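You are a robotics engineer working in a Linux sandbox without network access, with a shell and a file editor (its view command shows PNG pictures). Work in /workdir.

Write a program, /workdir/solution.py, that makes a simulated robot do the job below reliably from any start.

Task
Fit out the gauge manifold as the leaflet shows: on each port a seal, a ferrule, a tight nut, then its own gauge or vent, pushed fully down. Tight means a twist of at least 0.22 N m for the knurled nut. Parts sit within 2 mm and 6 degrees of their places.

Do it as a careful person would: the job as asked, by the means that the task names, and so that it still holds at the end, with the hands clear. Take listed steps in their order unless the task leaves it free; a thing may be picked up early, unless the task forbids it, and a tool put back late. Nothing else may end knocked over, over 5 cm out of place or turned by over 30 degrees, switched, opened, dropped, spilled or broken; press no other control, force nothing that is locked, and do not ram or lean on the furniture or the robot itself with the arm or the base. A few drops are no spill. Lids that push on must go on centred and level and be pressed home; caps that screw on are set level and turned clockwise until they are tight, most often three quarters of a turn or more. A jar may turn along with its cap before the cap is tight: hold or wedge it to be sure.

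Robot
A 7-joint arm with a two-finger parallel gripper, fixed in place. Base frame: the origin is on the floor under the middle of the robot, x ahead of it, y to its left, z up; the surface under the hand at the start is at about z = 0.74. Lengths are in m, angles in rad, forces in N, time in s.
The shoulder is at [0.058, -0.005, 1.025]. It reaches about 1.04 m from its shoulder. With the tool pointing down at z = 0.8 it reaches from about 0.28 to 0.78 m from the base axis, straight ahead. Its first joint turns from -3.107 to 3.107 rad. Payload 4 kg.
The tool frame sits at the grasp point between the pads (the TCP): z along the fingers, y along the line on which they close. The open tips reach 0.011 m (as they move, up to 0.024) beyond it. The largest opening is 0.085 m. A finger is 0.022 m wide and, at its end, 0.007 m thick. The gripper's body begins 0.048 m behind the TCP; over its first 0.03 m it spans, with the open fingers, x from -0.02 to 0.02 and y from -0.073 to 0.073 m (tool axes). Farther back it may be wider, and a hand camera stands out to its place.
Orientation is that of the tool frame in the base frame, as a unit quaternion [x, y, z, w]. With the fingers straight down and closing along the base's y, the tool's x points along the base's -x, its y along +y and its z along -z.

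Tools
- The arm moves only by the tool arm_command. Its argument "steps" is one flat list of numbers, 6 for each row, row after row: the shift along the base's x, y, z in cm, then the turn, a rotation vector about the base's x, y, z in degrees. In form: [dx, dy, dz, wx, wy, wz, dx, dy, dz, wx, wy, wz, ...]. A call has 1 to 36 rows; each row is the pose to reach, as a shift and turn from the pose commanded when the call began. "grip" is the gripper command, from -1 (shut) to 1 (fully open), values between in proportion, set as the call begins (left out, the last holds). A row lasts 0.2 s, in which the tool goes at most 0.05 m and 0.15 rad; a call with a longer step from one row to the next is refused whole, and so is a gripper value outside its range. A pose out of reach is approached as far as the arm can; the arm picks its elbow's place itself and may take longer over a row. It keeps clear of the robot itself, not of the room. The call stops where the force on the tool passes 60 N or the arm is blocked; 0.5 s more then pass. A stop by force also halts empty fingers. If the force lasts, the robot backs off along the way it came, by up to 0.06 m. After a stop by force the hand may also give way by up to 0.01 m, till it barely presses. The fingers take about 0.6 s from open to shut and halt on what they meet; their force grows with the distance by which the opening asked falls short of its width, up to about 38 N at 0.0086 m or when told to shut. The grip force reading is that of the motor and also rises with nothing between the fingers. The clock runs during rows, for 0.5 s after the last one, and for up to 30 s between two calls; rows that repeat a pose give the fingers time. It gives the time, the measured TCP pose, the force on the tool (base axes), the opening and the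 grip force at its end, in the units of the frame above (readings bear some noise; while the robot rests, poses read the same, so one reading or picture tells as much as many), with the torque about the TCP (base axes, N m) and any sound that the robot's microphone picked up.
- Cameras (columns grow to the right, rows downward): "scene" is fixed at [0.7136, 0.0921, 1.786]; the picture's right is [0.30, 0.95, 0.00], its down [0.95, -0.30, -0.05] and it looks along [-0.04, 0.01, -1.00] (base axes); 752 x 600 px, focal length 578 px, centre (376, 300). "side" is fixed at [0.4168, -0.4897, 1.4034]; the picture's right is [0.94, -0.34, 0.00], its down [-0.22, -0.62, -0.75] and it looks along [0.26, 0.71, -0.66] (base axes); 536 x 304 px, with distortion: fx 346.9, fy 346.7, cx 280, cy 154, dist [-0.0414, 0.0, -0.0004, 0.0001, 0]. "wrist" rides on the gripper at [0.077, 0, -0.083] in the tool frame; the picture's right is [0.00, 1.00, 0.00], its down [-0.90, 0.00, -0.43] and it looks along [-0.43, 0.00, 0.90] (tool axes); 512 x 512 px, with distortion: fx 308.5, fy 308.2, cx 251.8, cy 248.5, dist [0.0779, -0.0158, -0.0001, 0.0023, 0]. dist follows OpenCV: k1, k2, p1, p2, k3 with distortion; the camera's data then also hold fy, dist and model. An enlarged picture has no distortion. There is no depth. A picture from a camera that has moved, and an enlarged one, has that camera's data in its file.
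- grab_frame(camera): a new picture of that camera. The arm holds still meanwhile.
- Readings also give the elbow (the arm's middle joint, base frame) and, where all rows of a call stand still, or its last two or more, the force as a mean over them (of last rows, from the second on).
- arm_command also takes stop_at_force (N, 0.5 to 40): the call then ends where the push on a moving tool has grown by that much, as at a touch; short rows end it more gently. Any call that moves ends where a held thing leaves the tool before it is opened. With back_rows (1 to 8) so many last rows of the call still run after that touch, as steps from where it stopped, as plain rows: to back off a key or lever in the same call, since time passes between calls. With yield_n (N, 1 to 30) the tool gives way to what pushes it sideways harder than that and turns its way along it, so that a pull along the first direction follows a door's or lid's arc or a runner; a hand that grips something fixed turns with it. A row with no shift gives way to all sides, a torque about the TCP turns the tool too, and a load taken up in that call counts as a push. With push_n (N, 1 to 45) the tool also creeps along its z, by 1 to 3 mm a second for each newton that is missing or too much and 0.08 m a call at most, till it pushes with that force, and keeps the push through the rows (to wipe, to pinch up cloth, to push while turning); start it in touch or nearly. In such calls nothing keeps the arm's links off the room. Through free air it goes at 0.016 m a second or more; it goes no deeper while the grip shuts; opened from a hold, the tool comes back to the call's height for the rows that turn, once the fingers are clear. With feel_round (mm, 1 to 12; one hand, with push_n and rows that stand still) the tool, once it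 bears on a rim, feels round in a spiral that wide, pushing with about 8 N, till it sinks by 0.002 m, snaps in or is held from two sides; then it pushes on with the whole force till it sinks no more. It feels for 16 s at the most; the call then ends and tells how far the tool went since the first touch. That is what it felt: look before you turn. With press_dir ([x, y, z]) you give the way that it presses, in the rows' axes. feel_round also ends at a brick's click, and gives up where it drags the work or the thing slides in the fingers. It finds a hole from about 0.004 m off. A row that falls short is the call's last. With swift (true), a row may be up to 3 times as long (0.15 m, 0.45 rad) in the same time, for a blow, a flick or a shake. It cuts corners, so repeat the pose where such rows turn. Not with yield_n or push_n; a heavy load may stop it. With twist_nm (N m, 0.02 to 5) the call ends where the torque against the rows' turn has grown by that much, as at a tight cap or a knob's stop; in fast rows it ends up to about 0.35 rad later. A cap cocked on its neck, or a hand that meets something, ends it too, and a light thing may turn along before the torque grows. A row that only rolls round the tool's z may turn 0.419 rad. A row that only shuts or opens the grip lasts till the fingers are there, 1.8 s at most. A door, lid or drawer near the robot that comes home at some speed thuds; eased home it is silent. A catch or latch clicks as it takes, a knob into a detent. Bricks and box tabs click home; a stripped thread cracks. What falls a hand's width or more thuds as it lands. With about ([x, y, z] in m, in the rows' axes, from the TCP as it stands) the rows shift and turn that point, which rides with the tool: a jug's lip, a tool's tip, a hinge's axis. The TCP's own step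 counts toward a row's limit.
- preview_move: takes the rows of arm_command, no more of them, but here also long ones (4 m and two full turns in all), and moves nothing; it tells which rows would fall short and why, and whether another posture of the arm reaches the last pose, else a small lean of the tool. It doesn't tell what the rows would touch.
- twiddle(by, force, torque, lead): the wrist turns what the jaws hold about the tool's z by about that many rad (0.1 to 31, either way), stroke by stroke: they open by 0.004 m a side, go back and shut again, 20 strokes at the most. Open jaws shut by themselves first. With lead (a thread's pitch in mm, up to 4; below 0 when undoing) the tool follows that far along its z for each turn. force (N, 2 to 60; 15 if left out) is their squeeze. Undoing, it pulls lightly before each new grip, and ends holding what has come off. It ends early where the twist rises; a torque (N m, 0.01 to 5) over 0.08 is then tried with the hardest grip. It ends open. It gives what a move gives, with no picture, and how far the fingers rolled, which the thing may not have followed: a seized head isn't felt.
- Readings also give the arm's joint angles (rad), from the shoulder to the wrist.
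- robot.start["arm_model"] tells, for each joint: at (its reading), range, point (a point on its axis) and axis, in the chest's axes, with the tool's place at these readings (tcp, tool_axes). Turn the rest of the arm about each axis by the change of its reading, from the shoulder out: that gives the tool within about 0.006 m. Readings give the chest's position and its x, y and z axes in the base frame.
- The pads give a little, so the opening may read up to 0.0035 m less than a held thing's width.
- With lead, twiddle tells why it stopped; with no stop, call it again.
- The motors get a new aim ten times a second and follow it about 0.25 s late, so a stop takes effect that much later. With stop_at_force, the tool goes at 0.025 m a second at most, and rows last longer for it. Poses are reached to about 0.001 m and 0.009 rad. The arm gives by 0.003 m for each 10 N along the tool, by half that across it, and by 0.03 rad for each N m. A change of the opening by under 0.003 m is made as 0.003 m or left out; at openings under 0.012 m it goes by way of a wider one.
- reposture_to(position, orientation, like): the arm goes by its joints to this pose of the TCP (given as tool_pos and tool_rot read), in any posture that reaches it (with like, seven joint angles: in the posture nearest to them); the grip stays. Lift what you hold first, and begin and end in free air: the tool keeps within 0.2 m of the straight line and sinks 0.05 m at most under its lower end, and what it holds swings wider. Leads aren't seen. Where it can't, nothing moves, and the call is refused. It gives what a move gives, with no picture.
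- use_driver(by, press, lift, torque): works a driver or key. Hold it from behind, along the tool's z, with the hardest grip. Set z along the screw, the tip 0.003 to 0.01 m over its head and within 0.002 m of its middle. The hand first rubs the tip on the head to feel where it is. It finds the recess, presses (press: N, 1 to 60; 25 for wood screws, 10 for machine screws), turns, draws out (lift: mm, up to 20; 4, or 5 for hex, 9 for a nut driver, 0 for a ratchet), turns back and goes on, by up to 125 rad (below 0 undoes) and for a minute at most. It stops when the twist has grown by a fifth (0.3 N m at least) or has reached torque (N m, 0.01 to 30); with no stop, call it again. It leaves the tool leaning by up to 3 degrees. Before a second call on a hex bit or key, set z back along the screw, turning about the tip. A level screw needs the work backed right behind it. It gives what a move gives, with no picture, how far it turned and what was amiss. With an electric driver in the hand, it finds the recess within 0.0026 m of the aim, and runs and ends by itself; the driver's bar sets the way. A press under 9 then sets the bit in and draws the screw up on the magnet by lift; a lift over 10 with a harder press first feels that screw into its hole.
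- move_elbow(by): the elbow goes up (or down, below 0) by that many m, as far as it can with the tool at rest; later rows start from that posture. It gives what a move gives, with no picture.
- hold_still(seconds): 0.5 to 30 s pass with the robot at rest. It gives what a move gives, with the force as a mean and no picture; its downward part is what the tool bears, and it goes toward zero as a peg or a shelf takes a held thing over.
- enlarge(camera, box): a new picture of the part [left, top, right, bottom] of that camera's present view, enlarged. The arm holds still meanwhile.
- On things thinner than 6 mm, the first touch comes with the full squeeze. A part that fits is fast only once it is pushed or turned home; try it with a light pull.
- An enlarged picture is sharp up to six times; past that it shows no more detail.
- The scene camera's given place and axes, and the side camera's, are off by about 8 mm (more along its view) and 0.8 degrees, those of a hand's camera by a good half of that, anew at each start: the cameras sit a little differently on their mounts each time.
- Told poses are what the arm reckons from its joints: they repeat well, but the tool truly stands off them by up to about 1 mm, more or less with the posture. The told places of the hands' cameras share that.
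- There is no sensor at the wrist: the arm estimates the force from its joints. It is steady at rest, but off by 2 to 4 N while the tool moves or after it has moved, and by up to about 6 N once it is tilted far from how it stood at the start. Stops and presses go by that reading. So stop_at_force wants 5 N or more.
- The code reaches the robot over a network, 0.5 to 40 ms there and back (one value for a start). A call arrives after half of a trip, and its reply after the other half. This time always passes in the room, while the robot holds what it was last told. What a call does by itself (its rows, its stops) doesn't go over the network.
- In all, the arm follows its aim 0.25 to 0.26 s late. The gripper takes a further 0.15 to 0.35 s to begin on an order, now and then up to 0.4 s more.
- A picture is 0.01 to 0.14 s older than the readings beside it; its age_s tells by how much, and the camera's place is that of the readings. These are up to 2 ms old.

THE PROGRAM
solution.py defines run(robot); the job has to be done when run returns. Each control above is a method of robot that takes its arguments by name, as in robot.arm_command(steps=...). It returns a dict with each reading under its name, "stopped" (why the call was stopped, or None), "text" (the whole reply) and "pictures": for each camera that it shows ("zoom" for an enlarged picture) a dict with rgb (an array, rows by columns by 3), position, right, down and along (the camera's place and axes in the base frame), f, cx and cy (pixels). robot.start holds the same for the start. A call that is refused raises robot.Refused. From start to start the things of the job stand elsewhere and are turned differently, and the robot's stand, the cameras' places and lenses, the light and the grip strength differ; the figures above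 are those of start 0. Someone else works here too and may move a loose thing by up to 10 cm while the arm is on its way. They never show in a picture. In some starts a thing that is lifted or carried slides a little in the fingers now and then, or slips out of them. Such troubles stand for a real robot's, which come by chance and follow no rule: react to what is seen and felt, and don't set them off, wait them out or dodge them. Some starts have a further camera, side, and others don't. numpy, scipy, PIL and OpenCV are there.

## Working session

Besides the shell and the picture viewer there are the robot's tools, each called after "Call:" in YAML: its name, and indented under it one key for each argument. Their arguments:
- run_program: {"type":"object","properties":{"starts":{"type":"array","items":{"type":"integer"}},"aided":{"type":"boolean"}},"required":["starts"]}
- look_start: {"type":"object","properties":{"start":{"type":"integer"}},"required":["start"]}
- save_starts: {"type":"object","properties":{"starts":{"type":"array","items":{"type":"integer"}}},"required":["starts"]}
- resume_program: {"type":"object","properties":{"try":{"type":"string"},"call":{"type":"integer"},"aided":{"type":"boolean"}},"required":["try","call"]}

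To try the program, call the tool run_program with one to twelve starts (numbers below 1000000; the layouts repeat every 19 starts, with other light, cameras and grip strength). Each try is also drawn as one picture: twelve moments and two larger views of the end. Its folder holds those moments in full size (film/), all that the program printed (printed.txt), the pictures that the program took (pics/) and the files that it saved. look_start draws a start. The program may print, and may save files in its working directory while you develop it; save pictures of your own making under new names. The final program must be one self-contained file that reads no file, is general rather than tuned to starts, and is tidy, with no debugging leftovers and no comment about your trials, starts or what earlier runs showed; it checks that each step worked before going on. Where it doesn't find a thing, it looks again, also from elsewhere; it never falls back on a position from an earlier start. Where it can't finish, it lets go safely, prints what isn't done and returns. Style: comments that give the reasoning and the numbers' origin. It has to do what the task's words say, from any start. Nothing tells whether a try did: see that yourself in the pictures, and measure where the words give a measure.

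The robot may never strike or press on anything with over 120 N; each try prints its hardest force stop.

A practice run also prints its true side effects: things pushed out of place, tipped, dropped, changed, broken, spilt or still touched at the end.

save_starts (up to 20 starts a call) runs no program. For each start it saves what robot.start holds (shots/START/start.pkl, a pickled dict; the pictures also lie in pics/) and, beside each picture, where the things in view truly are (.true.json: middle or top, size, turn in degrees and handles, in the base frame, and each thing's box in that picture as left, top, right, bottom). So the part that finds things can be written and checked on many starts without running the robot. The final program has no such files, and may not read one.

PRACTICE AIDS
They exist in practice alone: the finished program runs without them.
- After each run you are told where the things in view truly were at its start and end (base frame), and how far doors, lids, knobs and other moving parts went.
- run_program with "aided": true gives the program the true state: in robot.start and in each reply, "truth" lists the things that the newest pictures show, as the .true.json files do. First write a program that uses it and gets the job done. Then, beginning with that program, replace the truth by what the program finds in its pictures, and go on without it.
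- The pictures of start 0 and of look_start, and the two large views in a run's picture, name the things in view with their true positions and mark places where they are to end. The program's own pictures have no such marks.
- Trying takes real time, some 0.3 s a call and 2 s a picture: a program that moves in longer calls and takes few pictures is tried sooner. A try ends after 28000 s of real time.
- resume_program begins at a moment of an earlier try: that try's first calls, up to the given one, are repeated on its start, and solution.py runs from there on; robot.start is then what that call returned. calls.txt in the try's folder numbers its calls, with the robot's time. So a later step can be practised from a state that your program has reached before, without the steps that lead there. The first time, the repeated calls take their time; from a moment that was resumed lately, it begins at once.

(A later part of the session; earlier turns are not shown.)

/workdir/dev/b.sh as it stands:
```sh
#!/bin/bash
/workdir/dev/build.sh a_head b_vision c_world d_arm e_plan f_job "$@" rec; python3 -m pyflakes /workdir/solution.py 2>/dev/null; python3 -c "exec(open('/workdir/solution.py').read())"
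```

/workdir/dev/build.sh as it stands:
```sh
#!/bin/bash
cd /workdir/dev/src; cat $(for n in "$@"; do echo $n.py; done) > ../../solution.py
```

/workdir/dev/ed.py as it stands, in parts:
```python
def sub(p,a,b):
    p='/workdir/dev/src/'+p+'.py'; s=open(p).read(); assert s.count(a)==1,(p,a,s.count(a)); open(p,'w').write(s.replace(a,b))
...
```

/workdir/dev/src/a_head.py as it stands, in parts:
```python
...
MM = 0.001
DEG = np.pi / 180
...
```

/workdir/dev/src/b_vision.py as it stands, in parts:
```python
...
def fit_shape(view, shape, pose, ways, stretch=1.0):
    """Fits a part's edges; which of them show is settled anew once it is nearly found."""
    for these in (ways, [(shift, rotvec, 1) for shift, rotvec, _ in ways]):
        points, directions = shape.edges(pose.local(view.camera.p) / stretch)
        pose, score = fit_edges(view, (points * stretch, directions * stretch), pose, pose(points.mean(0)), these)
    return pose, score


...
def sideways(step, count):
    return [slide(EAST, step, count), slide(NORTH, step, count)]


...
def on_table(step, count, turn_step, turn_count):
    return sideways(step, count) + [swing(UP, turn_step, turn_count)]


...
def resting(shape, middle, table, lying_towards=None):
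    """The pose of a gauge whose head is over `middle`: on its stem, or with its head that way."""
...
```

```bash
cd /workdir; sed -n 420,790p dev/src/f_job.py
```

```text
        if shape is SEAL:
            self.descend(approach.goal)
        else:
            self.press_in(approach.goal)
        self.bench.fitted[port].append(shape)
        self.let_go()

    def set_aside(self, seat):
        """Sets the held part down on the mat."""
        self.travel(self.approach(seat, []).hover)
        self.check_hold()
        approach = self.approach(seat, [])
        self.come_down(approach)
        self.descend(approach.goal.shifted(-UP * MM))
        self.bench.things.append(Thing(self.held, seat))
        self.let_go()

    def free_hand(self):
        """Sets down what the hand holds, wherever there is room."""
        for lying in (False, True)[:1 + (self.held in GAUGES)]:
            for seat in self.bench.free_seats(self.held, lying):
                if best_approach(self.bench, Thing(self.held, seat), self.hold, [], self.arm.pose):
                    return self.set_aside(seat)
        raise Trouble(f"there is no room to set the {self.held.name} down")

    def move_aside(self, thing, useful=lambda moved: True):
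        """Moves a part to free mat, standing if it can be; tells whether there was a useful place."""
        for lying in (False, True)[:1 + (not thing.upright)]:
            for seat in self.bench.free_seats(thing.shape, lying):
                if (gap(seat.p, thing.pose.p) > 0.03 and best_plan(self.bench, [thing], seat, [], self.arm.pose)
                        and useful(Thing(thing.shape, seat))):
                    log('set aside', thing.shape.name, thing.middle, seat.p, lying) #DEV
                    self.take(thing.shape, seat, near=thing.middle)
                    self.set_aside(seat)
                    return True

    def make_room(self, works, around):
        """Moves aside the one loose thing near these points without which `works(ignore)` holds."""
        def distance(thing):
            return min(gap(thing.middle, point) for point in around)

        near = sorted((thing for thing in self.bench.things if MM < distance(thing) < 0.2), key=distance)
        return any(works([thing]) and self.move_aside(thing) for thing in near)

    # ---- rings that have fallen

    def examine(self, thing):
        """Looks straight down on a ring that is askew; gives it as it lies, and whether it is upended."""
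        arm, bench, shape = self.arm, self.bench, thing.shape
        bench.things.remove(thing)
        self.view_from(thing.middle, 0.19, 0, 20)
        strays = [stray for stray in bench.strays(arm.look(thing.middle, 0.06), shape)
                  if gap(stray.middle, thing.middle) < 0.04]
        thing = min(strays, key=lambda stray: gap(stray.middle, thing.middle), default=thing)
        if shape is NUT and not thing.steep:   # on the board or on a port it has no patch of its own, but edges
            view = arm.look(thing.middle, 0.04)
            if upended(view, thing.pose):
                return thing, True
            strays = strays or fit_shape(view, NUT, thing.pose, sideways(0.6 * MM, 10))[1] > CLEAR
        if not strays:
            self.false_alarms.append(thing.middle)
            raise Trouble(f"there is no {shape.name} where one seemed to be")
        return thing, False

    def plan_righting(self, thing, flip, ignore=()):
        """A low and steep grasp, if need be 7 mm off the ring's middle, away from what it leans on.
        Gives the plan and the place where the ring is to go, or nothing."""
        offsets = circle(7 * MM, n=12)
        away = offsets[self.bench.clearance((thing.pose(UP * 0.01) + offsets)[:, None], ignore=ignore).argmax()]
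        seats = self.bench.free_seats(thing.shape, lying=flip)[:8 if flip else 2]
        options = []
        for rise, offset, seat in itertools.product(np.arange(0, 16, 2) * MM, (0 * away, away), seats):
            cost = 0.5 * rise / MM + offset.any()
            if all(cost + 0.3 < total for total, *_ in options):
                shifted = replace(thing, pose=thing.pose.shifted(UP * rise + offset))
                plan = best_plan(self.bench, [shifted], seat, ignore, self.arm.pose)
                options += [(cost + plan.pick.cost, plan, seat)] if plan else []
                log('righting', thing.shape.name, thing.pose.p, 'steep', thing.steep, 'flip', flip, 'rise', rise * 1000, offset, 'tilt', plan.tilt / DEG, plan.higher, 'seat', seat.p, options[-1][0]) if plan else 0 #DEV
        return min(options, key=lambda option: option[0], default=())[1:]

    def right(self, thing):
        """Takes a ring as it lies and sets it on free mat. One that is held by its faces then stands
        on its side, and is pushed over; an upended nut is stood on its side for that."""
        arm, shape = self.arm, thing.shape
        thing, flip = self.examine(thing)
        choice = self.plan_righting(thing, flip)
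        if not choice:
            self.bench.things.append(thing)
            if not self.make_room(lambda ignore: self.plan_righting(thing, flip, [thing, *ignore]), [thing.middle]):
                raise NoRoom(f"there is no room to take the fallen {shape.name}")
            return
        plan, seat = choice
        self.travel(plan.pick.hover, grip=arm.grip_value(open_width(shape)))
        self.come_down(plan.pick)
        # The tips feel for what it lies on; but open, they would pass a port's rim and shut on the port.
        on_port = gap(thing.middle, np.array(self.bench.ports)).min() < PORT.radius
        self.descend(plan.pick.goal.shifted(-UP * (0 if on_port else 3.5 * MM)), slow=8 * MM)
        by_faces = MM < arm.grip(0) < shape.height + 2 * MM
        log('pinch', arm.width, arm.reply['gripper_force'], np.array(arm.reply['ft_force'])) #DEV
        if not by_faces and not -1.7 * MM < arm.width - shut_width(shape) < 5 * MM:
            arm.grip(open_width(shape))
            raise Trouble(f"the fingers have no proper hold of the fallen {shape.name}")
        self.held, self.hold = shape, plan.thing.pose.inverse() * plan.pick.goal
        self.withdraw()
        approach = self.approach(seat, [])
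        self.travel(approach.hover)
        self.come_down(approach)
        self.descend(approach.goal, slow=0.02)
        middle, faces = seat(UP * shape.height / 2), arm.pose.R[:, 1]
        self.let_go()
        if flip or by_faces:
            self.topple(shape, middle, faces if by_faces else seat.axis)
        self.look_about(middle)

    def topple(self, shape, middle, way):
        """Pushes a ring that stands on its side over that way, at three quarters of its height."""
        behind = np.append(middle[:2] - 0.03 * way[:2], self.bench.table + 1.5 * shape.radius + tip_length(0))
        start = Pose(behind, attitude(bearing(middle)))
        self.travel(start.shifted(UP * 0.03), grip=-1)
        if not self.descend(start):
            self.arm.move(start.shifted(way * 0.04), 0.006)

    # ---- checking a port

    def inspect(self, shape, port):
        """Looks down on the port; tells whether the part is home there. A ring that lies askew
        counts as loose again."""
        bench = self.bench
        home = Pose.level(bench.ports[port] + UP * SEAT[shape])
        self.view_from(home(UP * shape.height), 0.19, 0, 20)
        view = self.arm.look(home(UP * shape.height), 0.04)
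        pose = find_on_port(view, shape, home)
        dbg(view, shape, pose or home, 1.0, home) #DEV
        log('inspect', shape.name, pose and (pose.p - home.p) * 1000) #DEV
        if pose and shape in GAUGES:
            return self.push_down(np.append(pose.p[:2], home.p[2] + shape.height))
        wrong_way_up = pose and shape is NUT and upended(view, pose)
        if pose and np.linalg.norm(pose.p - home.p) < 1.5 * MM and not wrong_way_up:
            return True
        bench.fitted[port].remove(shape)
        if pose:
            on_rim = Pose.level(np.append(pose.p[:2], bench.ports[port][2] + PORT.height + MM))
            bench.things.append(Thing(shape, on_rim, askew=shape is SEAL or wrong_way_up))
        return False

    def push_down(self, top):
        """Pushes on a gauge; tells whether the fingers bear where its top should be."""
        height = self.bear_on(top, bearing(top))
        log('push', height * 1000) #DEV
        if height > 2 * MM:
            self.arm.feel_round(2 * MM, 30)
            height = self.arm.pose.p[2] - tip_length(0) - top[2]
            log('push felt', height * 1000, self.arm.reply['stopped']) #DEV
        self.withdraw()
        return abs(height) < 2 * MM

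    # ---- the nuts

    def screw(self, stroke, angle):
        """Rolls the fingers round the nut by at least so many degrees, stroke by stroke."""
        arm = self.arm
        every = 4 if stroke[0].axis[2] < -0.999 else 1   # a row that only rolls may turn 24 degrees
        forth = [pose.shifted(-UP * PITCH * i * STROKE_STEP / 360) for i, pose in enumerate(stroke)]
        for _ in range(0, angle, (len(stroke) - 1) * STROKE_STEP):
            arm.grip(0)
            self.expect_free(arm.follow(forth[::every] + forth[-1:]))
            log('stroke', (len(stroke) - 1) * STROKE_STEP, 'M', arm.reply["moment"][2], 'w', arm.width, arm.reply['gripper_force'], np.array(arm.reply['ft_force'])) #DEV
            arm.grip(open_width(NUT))
            self.expect_free(arm.follow(stroke[::-every] + stroke[:1]))

    def nut_height(self, home):
        """How far the nut stands over its place; the camera sees it at a slant between the fingers."""
        view = self.arm.look(home(UP * NUT.height), 0.034)
        pose, score = fit_shape(view, NUT, home, [slide(UP, 0.5 * MM, 16), slide(self.arm.pose.R[:, 1], 0.4 * MM, 3)])
        log('nut height', (pose.p - home.p) * 1000, score, [(t['centre'][2], t['yaw']) for t in REC.last.get('truth') or [] if 'nut' in t['name'] and gap(np.array(t['centre']), home.p) < 0.01]) #DEV
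        dbg(view, NUT, pose, 1.0, home) #DEV
        if score < CLEAR:
            raise Trouble("the nut is not on its port")
        return pose.p[2] - home.p[2]

    def tighten(self, port):
        """The nut runs down by 4.5 mm in four turns. The twist that the arm reads is too noisy to
        stop by, but under the hardest grip the pads slip only at 0.3 to 0.6 N m. So the nut is
        tight when it is down and 400 degrees more, worth 1.5 mm, have hardly sunk it."""
        arm, bench = self.arm, self.bench
        home = Pose.level(bench.ports[port] + UP * NUT_HOME)
        stroke = nut_stroke(bench, home.p, [port])
        if stroke is None:
            self.make_room(lambda ignore: nut_stroke(bench, home.p, [port, *ignore]), [home.p])
            return False
        above = stroke[0].shifted(UP * straight_rise(NUT))
        hover = raised(above, self.spheres(), bench.table + CRUISE + 0.01)
        self.travel(hover, grip=arm.grip_value(open_width(NUT)))
        self.come_down(Approach(0, hover, above, stroke[0]))
        self.expect_free(self.descend(stroke[0], slow=0, force=12))
        heights = [self.nut_height(home)]
        for angle in (1600, 400, 400, 400, 400):
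            self.screw(stroke, angle)
            heights.append(self.nut_height(home))
            stalled = heights[-2] - heights[-1] < 0.6 * MM
            if stalled:
                break
        self.withdraw()
        log('tight', stalled and (heights[-1] < 3 * MM or heights[0] - heights[-1] > 3 * MM)) #DEV
        # The arm's own error can put all heights out by 2 mm.
        return stalled and (heights[-1] < 3 * MM or heights[0] - heights[-1] > 3 * MM)

    # ---- the whole

    def recover(self, set_down):
        """After trouble: gets clear, and looks what has become of things round about."""
        arm = self.arm
        if self.held and not self.holding():
            arm.grip(max(arm.width + 6 * MM, open_width(self.held)))
            self.held = None
        if self.retreat:
            with suppress(Trouble):
                self.withdraw()
        if np.abs(arm.joints - posture(arm.pose)).max() > 1.3:   # the arm has wound itself up
            log('unwind', arm.joints.round(2), posture(arm.pose).round(2)) #DEV
            arm.move(raised(arm.pose, self.spheres(), self.bench.table + 0.25))
            self.go_home(bearing(self.bench.manifold.p))
        if self.held and set_down:
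            self.free_hand()
        if not self.held:
            self.look_about(arm.pose.p)

    def fetch(self, shape, port):
        """Takes the part for a port, or else does one thing that leads up to that."""
        bench, seat = self.bench, self.seat(shape, port)
        if len(bench.missing()) > self.missing or not bench.loose(shape):
            self.search()
        for thing in bench.things:
            if thing.askew:
                return self.right(thing)
        if not bench.loose(shape):
            raise Lost(f"no loose {shape.name} is to be seen")
        things = bench.loose(shape)
        on_rim = any(gap(thing.middle, seat.p) < 0.02 for thing in things)   # then it has to be that one
        with suppress(NoRoom):
            return self.take(shape, seat, [port], near=seat.p if on_rim else None)
        for thing in things:   # it, or what seems to be in its way, may have been misjudged or moved
            self.look_about(thing.middle)
        things = bench.loose(shape)

        def plan(candidates, ignore):
            return best_plan(bench, candidates, seat, [port, *ignore], self.arm.pose)

        if (not things or plan(things, [])
                or self.make_room(lambda ignore: plan(things, ignore), [seat.p, *(thing.middle for thing in things)])
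                or any(self.move_aside(thing, lambda moved: plan([moved], [thing])) for thing in things)):
            return
        if shape in RINGS:
            return self.doubt(things[0])
        if things[0].upright or not self.move_aside(things[0]):
            self.doubt(things[0])
            raise NoRoom(f"there is no room to take the {shape.name}")

    def fit_part(self, shape, port):
        """One try at fitting a part; tells whether it is home."""
        bench = self.bench
        if self.held not in (None, shape):
            self.free_hand()
        if self.held is None:
            # A part that has slipped out and is nowhere to be seen may have fallen onto the port.
            if shape not in bench.fitted[port] and shape in bench.missing():
                bench.fitted[port].append(shape)
            if shape in bench.fitted[port] and self.inspect(shape, port):
                return True
            if shape not in bench.fitted[port]:
                self.fetch(shape, port)
        if self.held:
            self.put(port)
            return self.inspect(shape, port)

    def do(self, step, port):
        """Tries a step till it has worked, if those before it on this port have."""
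        earlier = STEPS[port][:STEPS[port].index(step)]
        if (step, port) in self.done or any((other, port) not in self.done for other in earlier):
            return
        log('=====', getattr(step, 'name', step), port); checkpoint(self) #DEV
        dead_ends = 0
        for tries in range(4 if step is TIGHTEN else 12):
            try:
                if self.tighten(port) if step is TIGHTEN else self.fit_part(step, port):
                    return self.done.add((step, port))
            except (Trouble, self.robot.Refused) as trouble:
                log('TROUBLE', trouble) #DEV
                # A part that twice fails to go in is set down, to be taken afresh.
                with suppress(Trouble, self.robot.Refused):
                    self.recover(set_down=tries % 2 or isinstance(trouble, NoRoom))
                dead_ends += isinstance(trouble, (Lost, NoRoom))
                if dead_ends == 3:
                    return

    def clear_ports(self):
        """A gauge that stands hard by a port would hinder the nut, and be boxed in by the other gauges."""
        for thing in [thing for shape in GAUGES for thing in self.bench.loose(shape) if thing.upright]:
            if gap(thing.middle, np.array(self.bench.ports)).min() < thing.shape.radius + 35 * MM:
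                try:
                    self.move_aside(thing)
                except (Trouble, self.robot.Refused):
                    self.recover(set_down=True)

    def next_gauge(self, ports):
        """First goes a gauge that the others would box in once they are fitted. Else the easiest
        does, which clears the way for the others."""
        def cost(bench, port):
            things = bench.loose(GAUGES[port])
            plan = things and best_plan(bench, things, self.seat(GAUGES[port], port), [port], self.arm.pose)
            return plan.cost if plan else np.inf

        def boxed_in(port):
            full = copy(self.bench)
            full.fitted, full.things = [[NUT, gauge] for gauge in GAUGES], full.loose(GAUGES[port])
            return cost(full, port) == np.inf

        return min(ports, key=lambda port: cost(self.bench, port) - 100 * boxed_in(port))

    def fit_out(self):
        ports = list(range(len(GAUGES)))
        for shape, port in itertools.product((SEAL, FERRULE), ports):
            self.do(shape, port)
        self.clear_ports()
        for port, step in itertools.product(ports, (NUT, TIGHTEN)):
            self.do(step, port)
        while ports:
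            port = self.next_gauge(ports)
            ports.remove(port)
            self.do(GAUGES[port], port)

    def work(self):
        if self.bench is None: #DEV1
            self.find_bench()
            if not any(self.calibrate() for _ in range(3)):
                raise Trouble("the ports are not seen clearly")
            self.survey()
            self.search()
        for _ in range(2):   # a step that has failed may work once others have cleared the way
            self.fit_out()

    def leave(self):
        """Empties the hand and takes it well clear."""
        if self.held:
            self.recover(set_down=True)
        if self.bench:
            self.travel(raised(self.arm.pose, self.spheres(), self.bench.table + 0.25))


def run(robot):
    fitter = Fitter(robot)
    if 'STATE' in globals(): restore(fitter) #DEV
    for stage in (fitter.work, fitter.leave):
        try:
            stage()
        except Exception as trouble:   # whatever it is, the hand still has to let go
            print("Stopped:", repr(trouble))
            _tb.print_exc() #DEV
    for port, steps in enumerate(STEPS):
        left = [getattr(step, "name", step) for step in steps if (step, port) not in fitter.done]
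        if left:
            print(f"Not done on port {port + 1} from the end cap:", ", ".join(left))
```

```bash
cd /workdir; cp -r dev/src dev/src_062; cat dev/ed.py; python3 - <<'E'
import sys; sys.path.insert(0,'dev')
from ed import sub
sub('f_job', '''            fits = [fit_shape(view, shape, resting(shape, thing.pose.p, bench.table), sideways(MM, 30))]
            if not thing.upright:
                fits.append(fit_shape(view, shape, thing.pose, on_table(MM, 6, 2 * DEG, 4)))
''', '''            feet = [thing.pose.p] if thing.upright else [thing.pose.p, thing.middle]
            fits = [fit_shape(view, shape, resting(shape, foot, bench.table), sideways(MM, 30)) for foot in feet]
            if not thing.upright:
                fits.append(fit_shape(view, shape, thing.pose, on_table(MM, 6, 2 * DEG, 4)))
''')
E
diff dev/src/f_job.py dev/src_062/f_job.py
```

```text
def sub(p,a,b):
    p='/workdir/dev/src/'+p+'.py'; s=open(p).read(); assert s.count(a)==1,(p,a,s.count(a)); open(p,'w').write(s.replace(a,b))
def span(p,a,z,b):
    p='/workdir/dev/src/'+p+'.py'; s=open(p).read(); assert s.count(a)==1,(p,a,s.count(a)); i=s.index(a); j=s.index(z,i) if z else len(s); open(p,'w').write(s[:i]+b+s[j:])
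213,214c213
<             feet = [thing.pose.p] if thing.upright else [thing.pose.p, thing.middle]
<             fits = [fit_shape(view, shape, resting(shape, foot, bench.table), sideways(MM, 30)) for foot in feet]
---
>             fits = [fit_shape(view, shape, resting(shape, thing.pose.p, bench.table), sideways(MM, 30))]
```

```bash
cd /workdir; dev/b.sh; grep -c "x19\|border" solution.py; wc -l solution.py
```

```text
1
2087 solution.py
```

Call:
run_program:
  starts: [157,1006,171,172,173,175,176,177,178,179,180,181]
  aided: true

```text
start 157: the program ran to its end; ended at 1120 s after 533 calls; force stops 0; side effects: none; picture: runs/063_start157/film.png
truly, at the start (base frame, m): rubber seal middle [0.684, -0.02, 0.757], turned -67.0 degrees; brass ferrule middle [0.518, 0.404, 0.745], turned -134.0 degrees; thermal gauge middle [0.5, 0.313, 0.794], turned -74.0 degrees; rubber seal middle [0.661, 0.035, 0.757], turned -67.0 degrees; brass ferrule middle [0.674, 0.223, 0.745], turned -33.0 degrees; thermocouple gauge middle [0.731, 0.253, 0.793], turned -19.0 degrees; rubber seal middle [0.629, -0.044, 0.757], turned -67.0 degrees; brass ferrule middle [0.61, 0.686, 0.745], turned 123.0 degrees; cold cathode gauge middle [0.484, 0.513, 0.795], turned -116.0 degrees; rubber seal middle [0.605, 0.011, 0.757], turned -67.0 degrees; brass ferrule middle [0.755, 0.587, 0.745], turned -171.0 degrees; vent fitting middle [0.421, 0.324, 0.786], turned 111.0 degrees; knurled nut middle [0.686, 0.116, 0.749], turned -146.0 degrees; knurled nut middle [0.517, -0.073, 0.749], turned 29.0 degrees; knurled nut middle [0.477, 0.194, 0.749], turned -145.0 degrees; knurled nut middle [0.692, -0.133, 0.749], turned 149.0 degrees
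truly, at the end (base frame, m): brass ferrule middle [0.636, 0.14, 0.817], turned -144.0 degrees; thermal gauge middle [0.635, 0.38, 0.85], turned -74.0 degrees; thermocouple gauge middle [0.635, 0.3, 0.849], turned -29.0 degrees; brass ferrule middle [0.636, 0.22, 0.817], turned 144.0 degrees; cold cathode gauge middle [0.635, 0.22, 0.851], turned -146.0 degrees; brass ferrule middle [0.635, 0.38, 0.817], turned 158.0 degrees; vent fitting middle [0.635, 0.14, 0.842], turned 112.0 degrees; knurled nut middle [0.635, 0.38, 0.817], turned -129.0 degrees; knurled nut middle [0.635, 0.22, 0.817], turned 15.0 degrees; knurled nut middle [0.635, 0.14, 0.817], turned -160.0 degrees; knurled nut middle [0.635, 0.3, 0.817], turned 139.0 degrees; leaflet middle [0.877, 0.263, 0.873], turned -90.0 degrees; gauge holder middle [0.645, 0.56, 0.754], turned -90.0 degrees; seal board middle [0.641, -0.011, 0.747], turned -68.0 degrees
calls 533 wall 1232

start 1006: the program ran to its end; ended at 1081 s after 516 calls; force stops 0; side effects: none; picture: runs/063_start1006/film.png
truly, at the start (base frame, m): rubber seal middle [0.701, -0.187, 0.757], turned -102.0 degrees; brass ferrule middle [0.516, 0.282, 0.745], turned 55.0 degrees; thermal gauge middle [0.877, 0.398, 0.794], turned 172.0 degrees; rubber seal middle [0.713, -0.129, 0.757], turned -102.0 degrees; brass ferrule middle [0.473, 0.198, 0.745], turned 87.0 degrees; thermocouple gauge middle [0.717, 0.548, 0.793], turned -31.0 degrees; rubber seal middle [0.642, -0.175, 0.757], turned -102.0 degrees; brass ferrule middle [0.484, 0.392, 0.745], turned 139.0 degrees; cold cathode gauge middle [0.564, 0.197, 0.795], turned -106.0 degrees; rubber seal middle [0.655, -0.117, 0.757], turned -102.0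 degrees; brass ferrule middle [0.805, 0.418, 0.745], turned 121.0 degrees; vent fitting middle [0.722, 0.137, 0.786], turned -58.0 degrees; knurled nut middle [0.579, 0.106, 0.749], turned 151.0 degrees; knurled nut middle [0.791, -0.284, 0.749], turned 143.0 degrees; knurled nut middle [0.567, -0.133, 0.749], turned 129.0 degrees; knurled nut middle [0.507, 0.058, 0.749], turned 46.0 degrees
truly, at the end (base frame, m): rubber seal middle [0.685, 0.07, 0.81], turned -88.0 degrees; brass ferrule middle [0.685, 0.07, 0.817], turned 55.0 degrees; thermal gauge middle [0.685, 0.23, 0.85], turned 132.0 degrees; rubber seal middle [0.685, 0.15, 0.81], turned -111.0 degrees; brass ferrule middle [0.685, 0.15, 0.817], turned 34.0 degrees; thermocouple gauge middle [0.685, 0.15, 0.849], turned -93.0 degrees; rubber seal middle [0.685, -0.01, 0.81], turned -97.0 degrees; brass ferrule middle [0.685, -0.01, 0.817], turned 127.0 degrees; cold cathode gauge middle [0.685, 0.07, 0.851], turned -117.0 degrees; rubber seal middle [0.685, 0.23, 0.81], turned -109.0 degrees; brass ferrule middle [0.685, 0.23, 0.817], turned 91.0 degrees; vent fitting middle [0.685, -0.01, 0.842], turned -48.0 degrees; knurled nut middle [0.685, 0.07, 0.817], turned 116.0 degrees; knurled nut middle [0.685, 0.23, 0.817], turned 142.0 degrees; knurled nut middle [0.685, -0.01, 0.817], turned 159.0 degrees; knurled nut middle [0.685, 0.15, 0.817], turned 15.0 degrees
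calls 516 wall 1206

start 171: the program ran to its end; ended at 1225 s after 614 calls; force stops 0; side effects: none; picture: runs/063_start171/film.png
truly, at the start (base frame, m): rubber seal middle [0.741, -0.128, 0.757], turned -98.0 degrees; brass ferrule middle [0.728, 0.136, 0.745], turned 113.0 degrees; thermal gauge middle [0.585, 0.206, 0.794], turned 79.0 degrees; rubber seal middle [0.749, -0.069, 0.757], turned -98.0 degrees; brass ferrule middle [0.511, 0.061, 0.745], turned -15.0 degrees; thermocouple gauge middle [0.634, 0.291, 0.793], turned 178.0 degrees; rubber seal middle [0.682, -0.12, 0.757], turned -98.0 degrees; brass ferrule middle [0.571, 0.437, 0.745], turned 134.0 degrees; cold cathode gauge middle [0.795, 0.562, 0.795], turned -150.0 degrees; rubber seal middle [0.69, -0.061, 0.757], turned -98.0 degrees; brass ferrule middle [0.554, 0.274, 0.745], turned 85.0 degrees; vent fitting middle [0.812, 0.394, 0.786], turned 4.0 degrees; knurled nut middle [0.581, 0.083, 0.749], turned 25.0 degrees; knurled nut middle [0.777, 0.028, 0.749], turned -146.0 degrees; knurled nut middle [0.786, 0.15, 0.749], turned -101.0 degrees; knurled nut middle [0.575, -0.137, 0.749], turned -13.0 degrees
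truly, at the end (base frame, m): thermal gauge middle [0.685, 0.28, 0.85], turned 79.0 degrees; brass ferrule middle [0.685, 0.12, 0.817], turned -14.0 degrees; thermocouple gauge middle [0.685, 0.2, 0.849], turned 179.0 degrees; brass ferrule middle [0.685, 0.04, 0.817], turned 123.0 degrees; cold cathode gauge middle [0.685, 0.12, 0.851], turned -121.0 degrees; brass ferrule middle [0.685, 0.2, 0.817], turned 115.0 degrees; vent fitting middle [0.685, 0.04, 0.842], turned 9.0 degrees; knurled nut middle [0.685, 0.04, 0.817], turned 4.0 degrees; knurled nut middle [0.685, 0.28, 0.817], turned -107.0 degrees; knurled nut middle [0.685, 0.2, 0.817], turned -99.0 degrees; knurled nut middle [0.685, 0.12, 0.817], turned -23.0 degrees; leaflet middle [0.964, 0.122, 0.873], turned -78.0 degrees; seal board middle [0.716, -0.095, 0.747], turned -98.0 degrees; gauge holder middle [0.695, 0.46, 0.754], turned -90.0 degrees
calls 614 wall 1414

start 172: the program ran to its end; ended at 1020 s after 495 calls; force stops 0; side effects: none; picture: runs/063_start172/film.png
truly, at the start (base frame, m): rubber seal middle [0.644, -0.123, 0.757], turned -124.0 degrees; brass ferrule middle [0.633, 0.076, 0.745], turned -145.0 degrees; thermal gauge middle [0.671, 0.284, 0.794], turned 43.0 degrees; rubber seal middle [0.678, -0.073, 0.757], turned -124.0 degrees; brass ferrule middle [0.687, 0.142, 0.745], turned -100.0 degrees; thermocouple gauge middle [0.766, 0.567, 0.793], turned 91.0 degrees; rubber seal middle [0.595, -0.089, 0.757], turned -124.0 degrees; brass ferrule middle [0.452, 0.607, 0.745], turned 88.0 degrees; cold cathode gauge middle [0.625, 0.462, 0.795], turned -105.0 degrees; rubber seal middle [0.629, -0.039, 0.757], turned -124.0 degrees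; brass ferrule middle [0.418, 0.119, 0.745], turned -125.0 degrees; vent fitting middle [0.402, 0.415, 0.786], turned 146.0 degrees; knurled nut middle [0.474, 0.449, 0.749], turned -63.0 degrees; knurled nut middle [0.496, 0.269, 0.749], turned -69.0 degrees; knurled nut middle [0.459, -0.074, 0.749], turned -170.0 degrees; knurled nut middle [0.423, 0.013, 0.749], turned 77.0 degrees
truly, at the end (base frame, m): brass ferrule middle [0.586, 0.38, 0.817], turned -85.0 degrees; thermal gauge middle [0.585, 0.38, 0.85], turned 43.0 degrees; brass ferrule middle [0.585, 0.14, 0.817], turned -100.0 degrees; thermocouple gauge middle [0.585, 0.3, 0.849], turned 39.0 degrees; brass ferrule middle [0.586, 0.3, 0.817], turned 88.0 degrees; cold cathode gauge middle [0.585, 0.22, 0.851], turned -105.0 degrees; brass ferrule middle [0.585, 0.22, 0.817], turned -126.0 degrees; vent fitting middle [0.585, 0.14, 0.842], turned 130.0 degrees; knurled nut middle [0.585, 0.22, 0.817], turned -116.0 degrees; knurled nut middle [0.585, 0.14, 0.817], turned -97.0 degrees; knurled nut middle [0.585, 0.38, 0.817], turned 175.0 degrees; knurled nut middle [0.585, 0.3, 0.817], turned 51.0 degrees; leaflet middle [0.853, 0.21, 0.873], turned -98.0 degrees; gauge holder middle [0.595, 0.56, 0.754], turned -90.0 degrees
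calls 495 wall 1138

start 173: the program ran to its end; ended at 1080 s after 507 calls; force stops 0; side effects: none; picture: runs/063_start173/film.png
truly, at the start (base frame, m): rubber seal middle [0.702, -0.128, 0.757], turned -98.0 degrees; brass ferrule middle [0.421, 0.264, 0.745], turned 147.0 degrees; thermal gauge middle [0.691, 0.646, 0.794], turned 3.0 degrees; rubber seal middle [0.711, -0.068, 0.757], turned -98.0 degrees; brass ferrule middle [0.572, -0.065, 0.745], turned 161.0 degrees; thermocouple gauge middle [0.518, 0.265, 0.793], turned 33.0 degrees; rubber seal middle [0.643, -0.12, 0.757], turned -98.0 degrees; brass ferrule middle [0.468, 0.203, 0.745], turned 25.0 degrees; cold cathode gauge middle [0.808, 0.632, 0.795], turned 106.0 degrees; rubber seal middle [0.651, -0.06, 0.757], turned -98.0 degrees; brass ferrule middle [0.553, 0.413, 0.745], turned 172.0 degrees; vent fitting middle [0.542, 0.216, 0.754], turned 111.0 degrees; knurled nut middle [0.58, 0.026, 0.749], turned 101.0 degrees; knurled nut middle [0.726, 0.014, 0.749], turned 23.0 degrees; knurled nut middle [0.495, 0.12, 0.749], turned 173.0 degrees; knurled nut middle [0.542, -0.195, 0.749], turned 93.0 degrees
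truly, at the end (base frame, m): brass ferrule middle [0.635, 0.33, 0.817], turned 146.0 degrees; thermal gauge middle [0.635, 0.33, 0.85], turned -37.0 degrees; brass ferrule middle [0.635, 0.17, 0.817], turned 162.0 degrees; thermocouple gauge middle [0.635, 0.25, 0.849], turned 52.0 degrees; brass ferrule middle [0.635, 0.25, 0.817], turned 26.0 degrees; cold cathode gauge middle [0.635, 0.17, 0.851], turned 155.0 degrees; brass ferrule middle [0.635, 0.09, 0.817], turned 160.0 degrees; vent fitting middle [0.635, 0.09, 0.842], turned 70.0 degrees; knurled nut middle [0.635, 0.09, 0.817], turned 62.0 degrees; knurled nut middle [0.635, 0.17, 0.817], turned 3.0 degrees; knurled nut middle [0.635, 0.25, 0.817], turned 136.0 degrees; knurled nut middle [0.635, 0.33, 0.817], turned 81.0 degrees; seal board middle [0.677, -0.094, 0.747], turned -98.0 degrees; leaflet middle [0.881, 0.272, 0.873], turned -89.0 degrees
calls 507 wall 1175

start 175: the program ran to its end; ended at 1066 s after 520 calls; force stops 0; side effects: none; picture: runs/063_start175/film.png
truly, at the start (base frame, m): rubber seal middle [0.579, -0.179, 0.757], turned -79.0 degrees; brass ferrule middle [0.411, 0.183, 0.745], turned 1.0 degrees; thermal gauge middle [0.39, 0.252, 0.794], turned -89.0 degrees; rubber seal middle [0.568, -0.12, 0.757], turned -79.0 degrees; brass ferrule middle [0.688, 0.05, 0.745], turned -10.0 degrees; thermocouple gauge middle [0.471, 0.528, 0.793], turned 74.0 degrees; rubber seal middle [0.52, -0.19, 0.757], turned -79.0 degrees; brass ferrule middle [0.354, 0.002, 0.745], turned -81.0 degrees; cold cathode gauge middle [0.56, 0.429, 0.795], turned 167.0 degrees; rubber seal middle [0.509, -0.131, 0.757], turned -79.0 degrees; brass ferrule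 middle [0.436, 0.056, 0.745], turned -11.0 degrees; vent fitting middle [0.491, 0.051, 0.786], turned -114.0 degrees; knurled nut middle [0.424, -0.111, 0.749], turned -78.0 degrees; knurled nut middle [0.682, -0.07, 0.749], turned -85.0 degrees; knurled nut middle [0.489, 0.174, 0.749], turned 139.0 degrees; knurled nut middle [0.479, -0.036, 0.749], turned -76.0 degrees
truly, at the end (base frame, m): brass ferrule middle [0.585, 0.07, 0.817], turned 1.0 degrees; thermal gauge middle [0.585, 0.23, 0.85], turned -109.0 degrees; brass ferrule middle [0.585, -0.01, 0.817], turned -21.0 degrees; thermocouple gauge middle [0.585, 0.15, 0.849], turned 84.0 degrees; brass ferrule middle [0.585, 0.15, 0.817], turned -79.0 degrees; cold cathode gauge middle [0.585, 0.07, 0.851], turned 167.0 degrees; brass ferrule middle [0.585, 0.23, 0.817], turned -12.0 degrees; vent fitting middle [0.585, -0.01, 0.842], turned -113.0 degrees; knurled nut middle [0.585, 0.23, 0.817], turned -108.0 degrees; knurled nut middle [0.585, 0.07, 0.817], turned -107.0 degrees; knurled nut middle [0.585, -0.01, 0.817], turned 109.0 degrees; knurled nut middle [0.585, 0.15, 0.817], turned -101.0 degrees; leaflet middle [0.844, 0.127, 0.873], turned -89.0 degrees; gauge holder middle [0.535, 0.346, 0.754], turned -89.0 degrees; seal board middle [0.544, -0.154, 0.747], turned -78.0 degrees
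calls 520 wall 1165

start 176: the program ran to its end; ended at 1045 s after 498 calls; force stops 0; side effects: none; picture: runs/063_start176/film.png
truly, at the start (base frame, m): rubber seal middle [0.684, -0.02, 0.757], turned -67.0 degrees; brass ferrule middle [0.518, 0.404, 0.745], turned -134.0 degrees; thermal gauge middle [0.5, 0.313, 0.794], turned -74.0 degrees; rubber seal middle [0.661, 0.035, 0.757], turned -67.0 degrees; brass ferrule middle [0.674, 0.223, 0.745], turned -33.0 degrees; thermocouple gauge middle [0.731, 0.253, 0.793], turned -19.0 degrees; rubber seal middle [0.629, -0.044, 0.757], turned -67.0 degrees; brass ferrule middle [0.61, 0.686, 0.745], turned 123.0 degrees; cold cathode gauge middle [0.484, 0.513, 0.795], turned -116.0 degrees; rubber seal middle [0.605, 0.011, 0.757], turned -67.0 degrees; brass ferrule middle [0.755, 0.587, 0.745], turned -171.0 degrees; vent fitting middle [0.421, 0.324, 0.786], turned 111.0 degrees; knurled nut middle [0.686, 0.116, 0.749], turned -146.0 degrees; knurled nut middle [0.517, -0.073, 0.749], turned 29.0 degrees; knurled nut middle [0.477, 0.194, 0.749], turned -145.0 degrees; knurled nut middle [0.692, -0.133, 0.749], turned 149.0 degrees
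truly, at the end (base frame, m): brass ferrule middle [0.635, 0.14, 0.817], turned -144.0 degrees; thermal gauge middle [0.635, 0.38, 0.85], turned -71.0 degrees; thermocouple gauge middle [0.635, 0.3, 0.849], turned -29.0 degrees; brass ferrule middle [0.635, 0.22, 0.817], turned 143.0 degrees; cold cathode gauge middle [0.635, 0.22, 0.851], turned -147.0 degrees; brass ferrule middle [0.635, 0.38, 0.817], turned 158.0 degrees; vent fitting middle [0.635, 0.14, 0.842], turned 111.0 degrees; knurled nut middle [0.635, 0.38, 0.817], turned -141.0 degrees; knurled nut middle [0.635, 0.22, 0.817], turned 0.0 degrees; knurled nut middle [0.635, 0.14, 0.817], turned -171.0 degrees; knurled nut middle [0.635, 0.3, 0.817], turned 179.0 degrees; leaflet middle [0.877, 0.263, 0.873], turned -90.0 degrees; gauge holder middle [0.645, 0.56, 0.754], turned -90.0 degrees; seal board middle [0.643, -0.008, 0.747], turned -67.0 degrees
calls 498 wall 1151

start 177: the program ran to its end; ended at 1048 s after 502 calls; force stops 0; side effects: none; picture: runs/063_start177/film.png
truly, at the start (base frame, m): rubber seal middle [0.689, -0.144, 0.757], turned -88.0 degrees; brass ferrule middle [0.441, 0.326, 0.745], turned -93.0 degrees; thermal gauge middle [0.497, 0.139, 0.794], turned -160.0 degrees; rubber seal middle [0.687, -0.084, 0.757], turned -88.0 degrees; brass ferrule middle [0.529, 0.355, 0.745], turned 4.0 degrees; thermocouple gauge middle [0.457, 0.38, 0.793], turned 127.0 degrees; rubber seal middle [0.629, -0.146, 0.757], turned -88.0 degrees; brass ferrule middle [0.583, 0.217, 0.745], turned 151.0 degrees; cold cathode gauge middle [0.832, 0.526, 0.795], turned 167.0 degrees; rubber seal middle [0.627, -0.086, 0.757], turned -88.0 degrees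; brass ferrule middle [0.724, 0.374, 0.745], turned 67.0 degrees; vent fitting middle [0.479, 0.223, 0.786], turned -152.0 degrees; knurled nut middle [0.725, 0.162, 0.749], turned -108.0 degrees; knurled nut middle [0.526, -0.117, 0.749], turned 66.0 degrees; knurled nut middle [0.581, 0.033, 0.749], turned -144.0 degrees; knurled nut middle [0.673, -0.013, 0.749], turned 13.0 degrees
truly, at the end (base frame, m): rubber seal middle [0.635, 0.33, 0.81], turned -70.0 degrees; brass ferrule middle [0.635, 0.33, 0.817], turned -144.0 degrees; thermal gauge middle [0.635, 0.33, 0.85], turned -160.0 degrees; rubber seal middle [0.635, 0.17, 0.81], turned -88.0 degrees; brass ferrule middle [0.635, 0.09, 0.817], turned -13.0 degrees; thermocouple gauge middle [0.635, 0.25, 0.849], turned 106.0 degrees; rubber seal middle [0.635, 0.25, 0.81], turned -81.0 degrees; brass ferrule middle [0.635, 0.17, 0.817], turned 151.0 degrees; cold cathode gauge middle [0.635, 0.17, 0.851], turned 147.0 degrees; rubber seal middle [0.635, 0.09, 0.81], turned -91.0 degrees; brass ferrule middle [0.635, 0.25, 0.817], turned 67.0 degrees; vent fitting middle [0.635, 0.09, 0.842], turned -148.0 degrees; knurled nut middle [0.635, 0.09, 0.817], turned -135.0 degrees; knurled nut middle [0.635, 0.25, 0.817], turned 58.0 degrees; knurled nut middle [0.635, 0.17, 0.817], turned -163.0 degrees; knurled nut middle [0.635, 0.33, 0.817], turned 72.0 degrees
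calls 502 wall 1149

start 178: the program ran to its end; ended at 1094 s after 515 calls; force stops 0; side effects: none; picture: runs/063_start178/film.png
truly, at the start (base frame, m): rubber seal middle [0.65, -0.107, 0.757], turned -114.0 degrees; brass ferrule middle [0.715, 0.207, 0.745], turned 180.0 degrees; thermal gauge middle [0.686, 0.384, 0.794], turned 75.0 degrees; rubber seal middle [0.675, -0.052, 0.757], turned -114.0 degrees; brass ferrule middle [0.518, 0.18, 0.745], turned 27.0 degrees; thermocouple gauge middle [0.787, 0.623, 0.793], turned -18.0 degrees; rubber seal middle [0.595, -0.082, 0.757], turned -114.0 degrees; brass ferrule middle [0.512, 0.375, 0.745], turned 62.0 degrees; cold cathode gauge middle [0.533, 0.541, 0.795], turned -112.0 degrees; rubber seal middle [0.62, -0.028, 0.757], turned -114.0 degrees; brass ferrule middle [0.449, 0.408, 0.745], turned 38.0 degrees; vent fitting middle [0.603, 0.693, 0.786], turned -112.0 degrees; knurled nut middle [0.463, 0.29, 0.749], turned 151.0 degrees; knurled nut middle [0.506, -0.116, 0.749], turned 151.0 degrees; knurled nut middle [0.56, 0.24, 0.749], turned 19.0 degrees; knurled nut middle [0.474, 0.094, 0.749], turned -164.0 degrees
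truly, at the end (base frame, m): brass ferrule middle [0.636, 0.3, 0.817], turned -180.0 degrees; thermal gauge middle [0.635, 0.38, 0.85], turned 61.0 degrees; brass ferrule middle [0.635, 0.22, 0.817], turned 27.0 degrees; thermocouple gauge middle [0.635, 0.3, 0.849], turned -49.0 degrees; brass ferrule middle [0.635, 0.14, 0.817], turned 51.0 degrees; cold cathode gauge middle [0.635, 0.22, 0.851], turned -117.0 degrees; brass ferrule middle [0.635, 0.38, 0.817], turned 28.0 degrees; vent fitting middle [0.635, 0.14, 0.842], turned -83.0 degrees; knurled nut middle [0.635, 0.14, 0.817], turned 135.0 degrees; knurled nut middle [0.635, 0.3, 0.817], turned 128.0 degrees; knurled nut middle [0.635, 0.22, 0.817], turned -8.0 degrees; knurled nut middle [0.635, 0.38, 0.817], turned 178.0 degrees; leaflet middle [0.887, 0.175, 0.873], turned -101.0 degrees; gauge holder middle [0.614, 0.526, 0.754], turned -80.0 degrees
calls 515 wall 1199

start 179: the program ran to its end; ended at 1059 s after 501 calls; force stops 0; side effects: none; picture: runs/063_start179/film.png
truly, at the start (base frame, m): rubber seal middle [0.303, -0.507, 0.757], turned -164.0 degrees; brass ferrule middle [0.618, -0.319, 0.745], turned 78.0 degrees; thermal gauge middle [0.44, -0.12, 0.794], turned -170.0 degrees; rubber seal middle [0.361, -0.491, 0.757], turned -164.0 degrees; brass ferrule middle [0.603, 0.015, 0.745], turned 28.0 degrees; thermocouple gauge middle [0.726, -0.164, 0.793], turned -10.0 degrees; rubber seal middle [0.287, -0.45, 0.757], turned -164.0 degrees; brass ferrule middle [0.695, -0.282, 0.745], turned -15.0 degrees; cold cathode gauge middle [0.701, 0.109, 0.795], turned 66.0 degrees; rubber seal middle [0.345, -0.433, 0.757], turned -164.0 degrees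; brass ferrule middle [0.863, 0.033, 0.745], turned 115.0 degrees; vent fitting middle [0.645, 0.05, 0.786], turned -56.0 degrees; knurled nut middle [0.515, -0.049, 0.749], turned -58.0 degrees; knurled nut middle [0.516, -0.438, 0.749], turned 34.0 degrees; knurled nut middle [0.248, -0.284, 0.749], turned 166.0 degrees; knurled nut middle [0.512, -0.237, 0.749], turned -92.0 degrees
truly, at the end (base frame, m): thermal gauge middle [0.647, -0.18, 0.85], turned -170.0 degrees; brass ferrule middle [0.534, -0.293, 0.817], turned -2.0 degrees; thermocouple gauge middle [0.591, -0.237, 0.849], turned -19.0 degrees; brass ferrule middle [0.591, -0.237, 0.817], turned -14.0 degrees; cold cathode gauge middle [0.534, -0.293, 0.851], turned 68.0 degrees; brass ferrule middle [0.647, -0.18, 0.817], turned 133.0 degrees; vent fitting middle [0.477, -0.35, 0.842], turned -67.0 degrees; knurled nut middle [0.59, -0.237, 0.817], turned -100.0 degrees; knurled nut middle [0.534, -0.293, 0.817], turned 19.0 degrees; knurled nut middle [0.647, -0.18, 0.817], turned 113.0 degrees; knurled nut middle [0.477, -0.35, 0.817], turned -131.0 degrees; leaflet middle [0.693, -0.509, 0.873], turned -128.0 degrees; seal board middle [0.324, -0.47, 0.747], turned -164.0 degrees; gauge holder middle [0.781, -0.06, 0.754], turned -135.0 degrees
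calls 501 wall 1204

start 180: the program ran to its end; ended at 1047 s after 491 calls; force stops 0; side effects: none; picture: runs/063_start180/film.png
truly, at the start (base frame, m): rubber seal middle [0.732, -0.23, 0.757], turned -77.0 degrees; brass ferrule middle [0.6, 0.011, 0.745], turned -89.0 degrees; thermal gauge middle [0.693, 0.35, 0.794], turned -173.0 degrees; rubber seal middle [0.719, -0.171, 0.757], turned -77.0 degrees; brass ferrule middle [0.754, 0.297, 0.745], turned 123.0 degrees; thermocouple gauge middle [0.493, 0.288, 0.793], turned -170.0 degrees; rubber seal middle [0.674, -0.243, 0.757], turned -77.0 degrees; brass ferrule middle [0.768, 0.156, 0.745], turned -41.0 degrees; cold cathode gauge middle [0.869, 0.441, 0.795], turned -90.0 degrees; rubber seal middle [0.66, -0.185, 0.757], turned -77.0 degrees; brass ferrule middle [0.631, 0.287, 0.745], turned -85.0 degrees; vent fitting middle [0.599, 0.372, 0.786], turned 10.0 degrees; knurled nut middle [0.546, 0.016, 0.749], turned 11.0 degrees; knurled nut middle [0.507, -0.142, 0.749], turned 40.0 degrees; knurled nut middle [0.562, -0.058, 0.749], turned 20.0 degrees; knurled nut middle [0.755, -0.064, 0.749], turned -35.0 degrees
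truly, at the end (base frame, m): rubber seal middle [0.685, 0.15, 0.81], turned -80.0 degrees; brass ferrule middle [0.685, -0.01, 0.817], turned -89.0 degrees; thermal gauge middle [0.685, 0.23, 0.85], turned -174.0 degrees; rubber seal middle [0.685, -0.01, 0.81], turned -80.0 degrees; brass ferrule middle [0.685, 0.23, 0.817], turned 74.0 degrees; thermocouple gauge middle [0.685, 0.15, 0.849], turned 170.0 degrees; rubber seal middle [0.685, 0.23, 0.81], turned -79.0 degrees; brass ferrule middle [0.685, 0.07, 0.817], turned -40.0 degrees; cold cathode gauge middle [0.685, 0.07, 0.851], turned -66.0 degrees; rubber seal middle [0.685, 0.07, 0.81], turned -80.0 degrees; brass ferrule middle [0.685, 0.15, 0.817], turned -145.0 degrees; vent fitting middle [0.685, -0.01, 0.842], turned 8.0 degrees; knurled nut middle [0.685, -0.01, 0.817], turned -19.0 degrees; knurled nut middle [0.685, 0.23, 0.817], turned 20.0 degrees; knurled nut middle [0.685, 0.15, 0.817], turned -11.0 degrees; knurled nut middle [0.685, 0.07, 0.817], turned -70.0 degrees
calls 491 wall 1167

start 181: the program ran to its end; ended at 1033 s after 500 calls; force stops 0; side effects: none; picture: runs/063_start181/film.png
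truly, at the start (base frame, m): rubber seal middle [0.674, -0.267, 0.757], turned -77.0 degrees; brass ferrule middle [0.53, 0.326, 0.745], turned 81.0 degrees; thermal gauge middle [0.758, 0.216, 0.794], turned 149.0 degrees; rubber seal middle [0.66, -0.209, 0.757], turned -77.0 degrees; brass ferrule middle [0.596, 0.065, 0.745], turned 21.0 degrees; thermocouple gauge middle [0.476, 0.046, 0.793], turned 165.0 degrees; rubber seal middle [0.616, -0.281, 0.757], turned -77.0 degrees; brass ferrule middle [0.77, 0.057, 0.745], turned -173.0 degrees; cold cathode gauge middle [0.56, 0.138, 0.795], turned 76.0 degrees; rubber seal middle [0.602, -0.223, 0.757], turned -77.0 degrees; brass ferrule middle [0.821, 0.427, 0.745], turned -154.0 degrees; vent fitting middle [0.821, 0.364, 0.786], turned 72.0 degrees; knurled nut middle [0.548, -0.07, 0.749], turned 34.0 degrees; knurled nut middle [0.582, 0.238, 0.749], turned -29.0 degrees; knurled nut middle [0.805, -0.32, 0.749], turned 141.0 degrees; knurled nut middle [0.497, -0.186, 0.749], turned 109.0 degrees
truly, at the end (base frame, m): brass ferrule middle [0.685, 0.1, 0.817], turned 81.0 degrees; thermal gauge middle [0.685, 0.18, 0.85], turned 150.0 degrees; thermocouple gauge middle [0.685, 0.1, 0.849], turned -150.0 degrees; brass ferrule middle [0.685, -0.06, 0.817], turned 176.0 degrees; cold cathode gauge middle [0.685, 0.02, 0.851], turned 67.0 degrees; brass ferrule middle [0.685, 0.18, 0.817], turned 38.0 degrees; vent fitting middle [0.685, -0.06, 0.842], turned 82.0 degrees; knurled nut middle [0.685, 0.02, 0.817], turned 16.0 degrees; knurled nut middle [0.685, -0.06, 0.817], turned -69.0 degrees; knurled nut middle [0.685, 0.18, 0.817], turned 135.0 degrees; knurled nut middle [0.685, 0.1, 0.817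], turned 75.0 degrees; leaflet middle [0.932, 0.039, 0.873], turned -96.0 degrees; seal board middle [0.638, -0.245, 0.747], turned -77.0 degrees
calls 500 wall 1122
```

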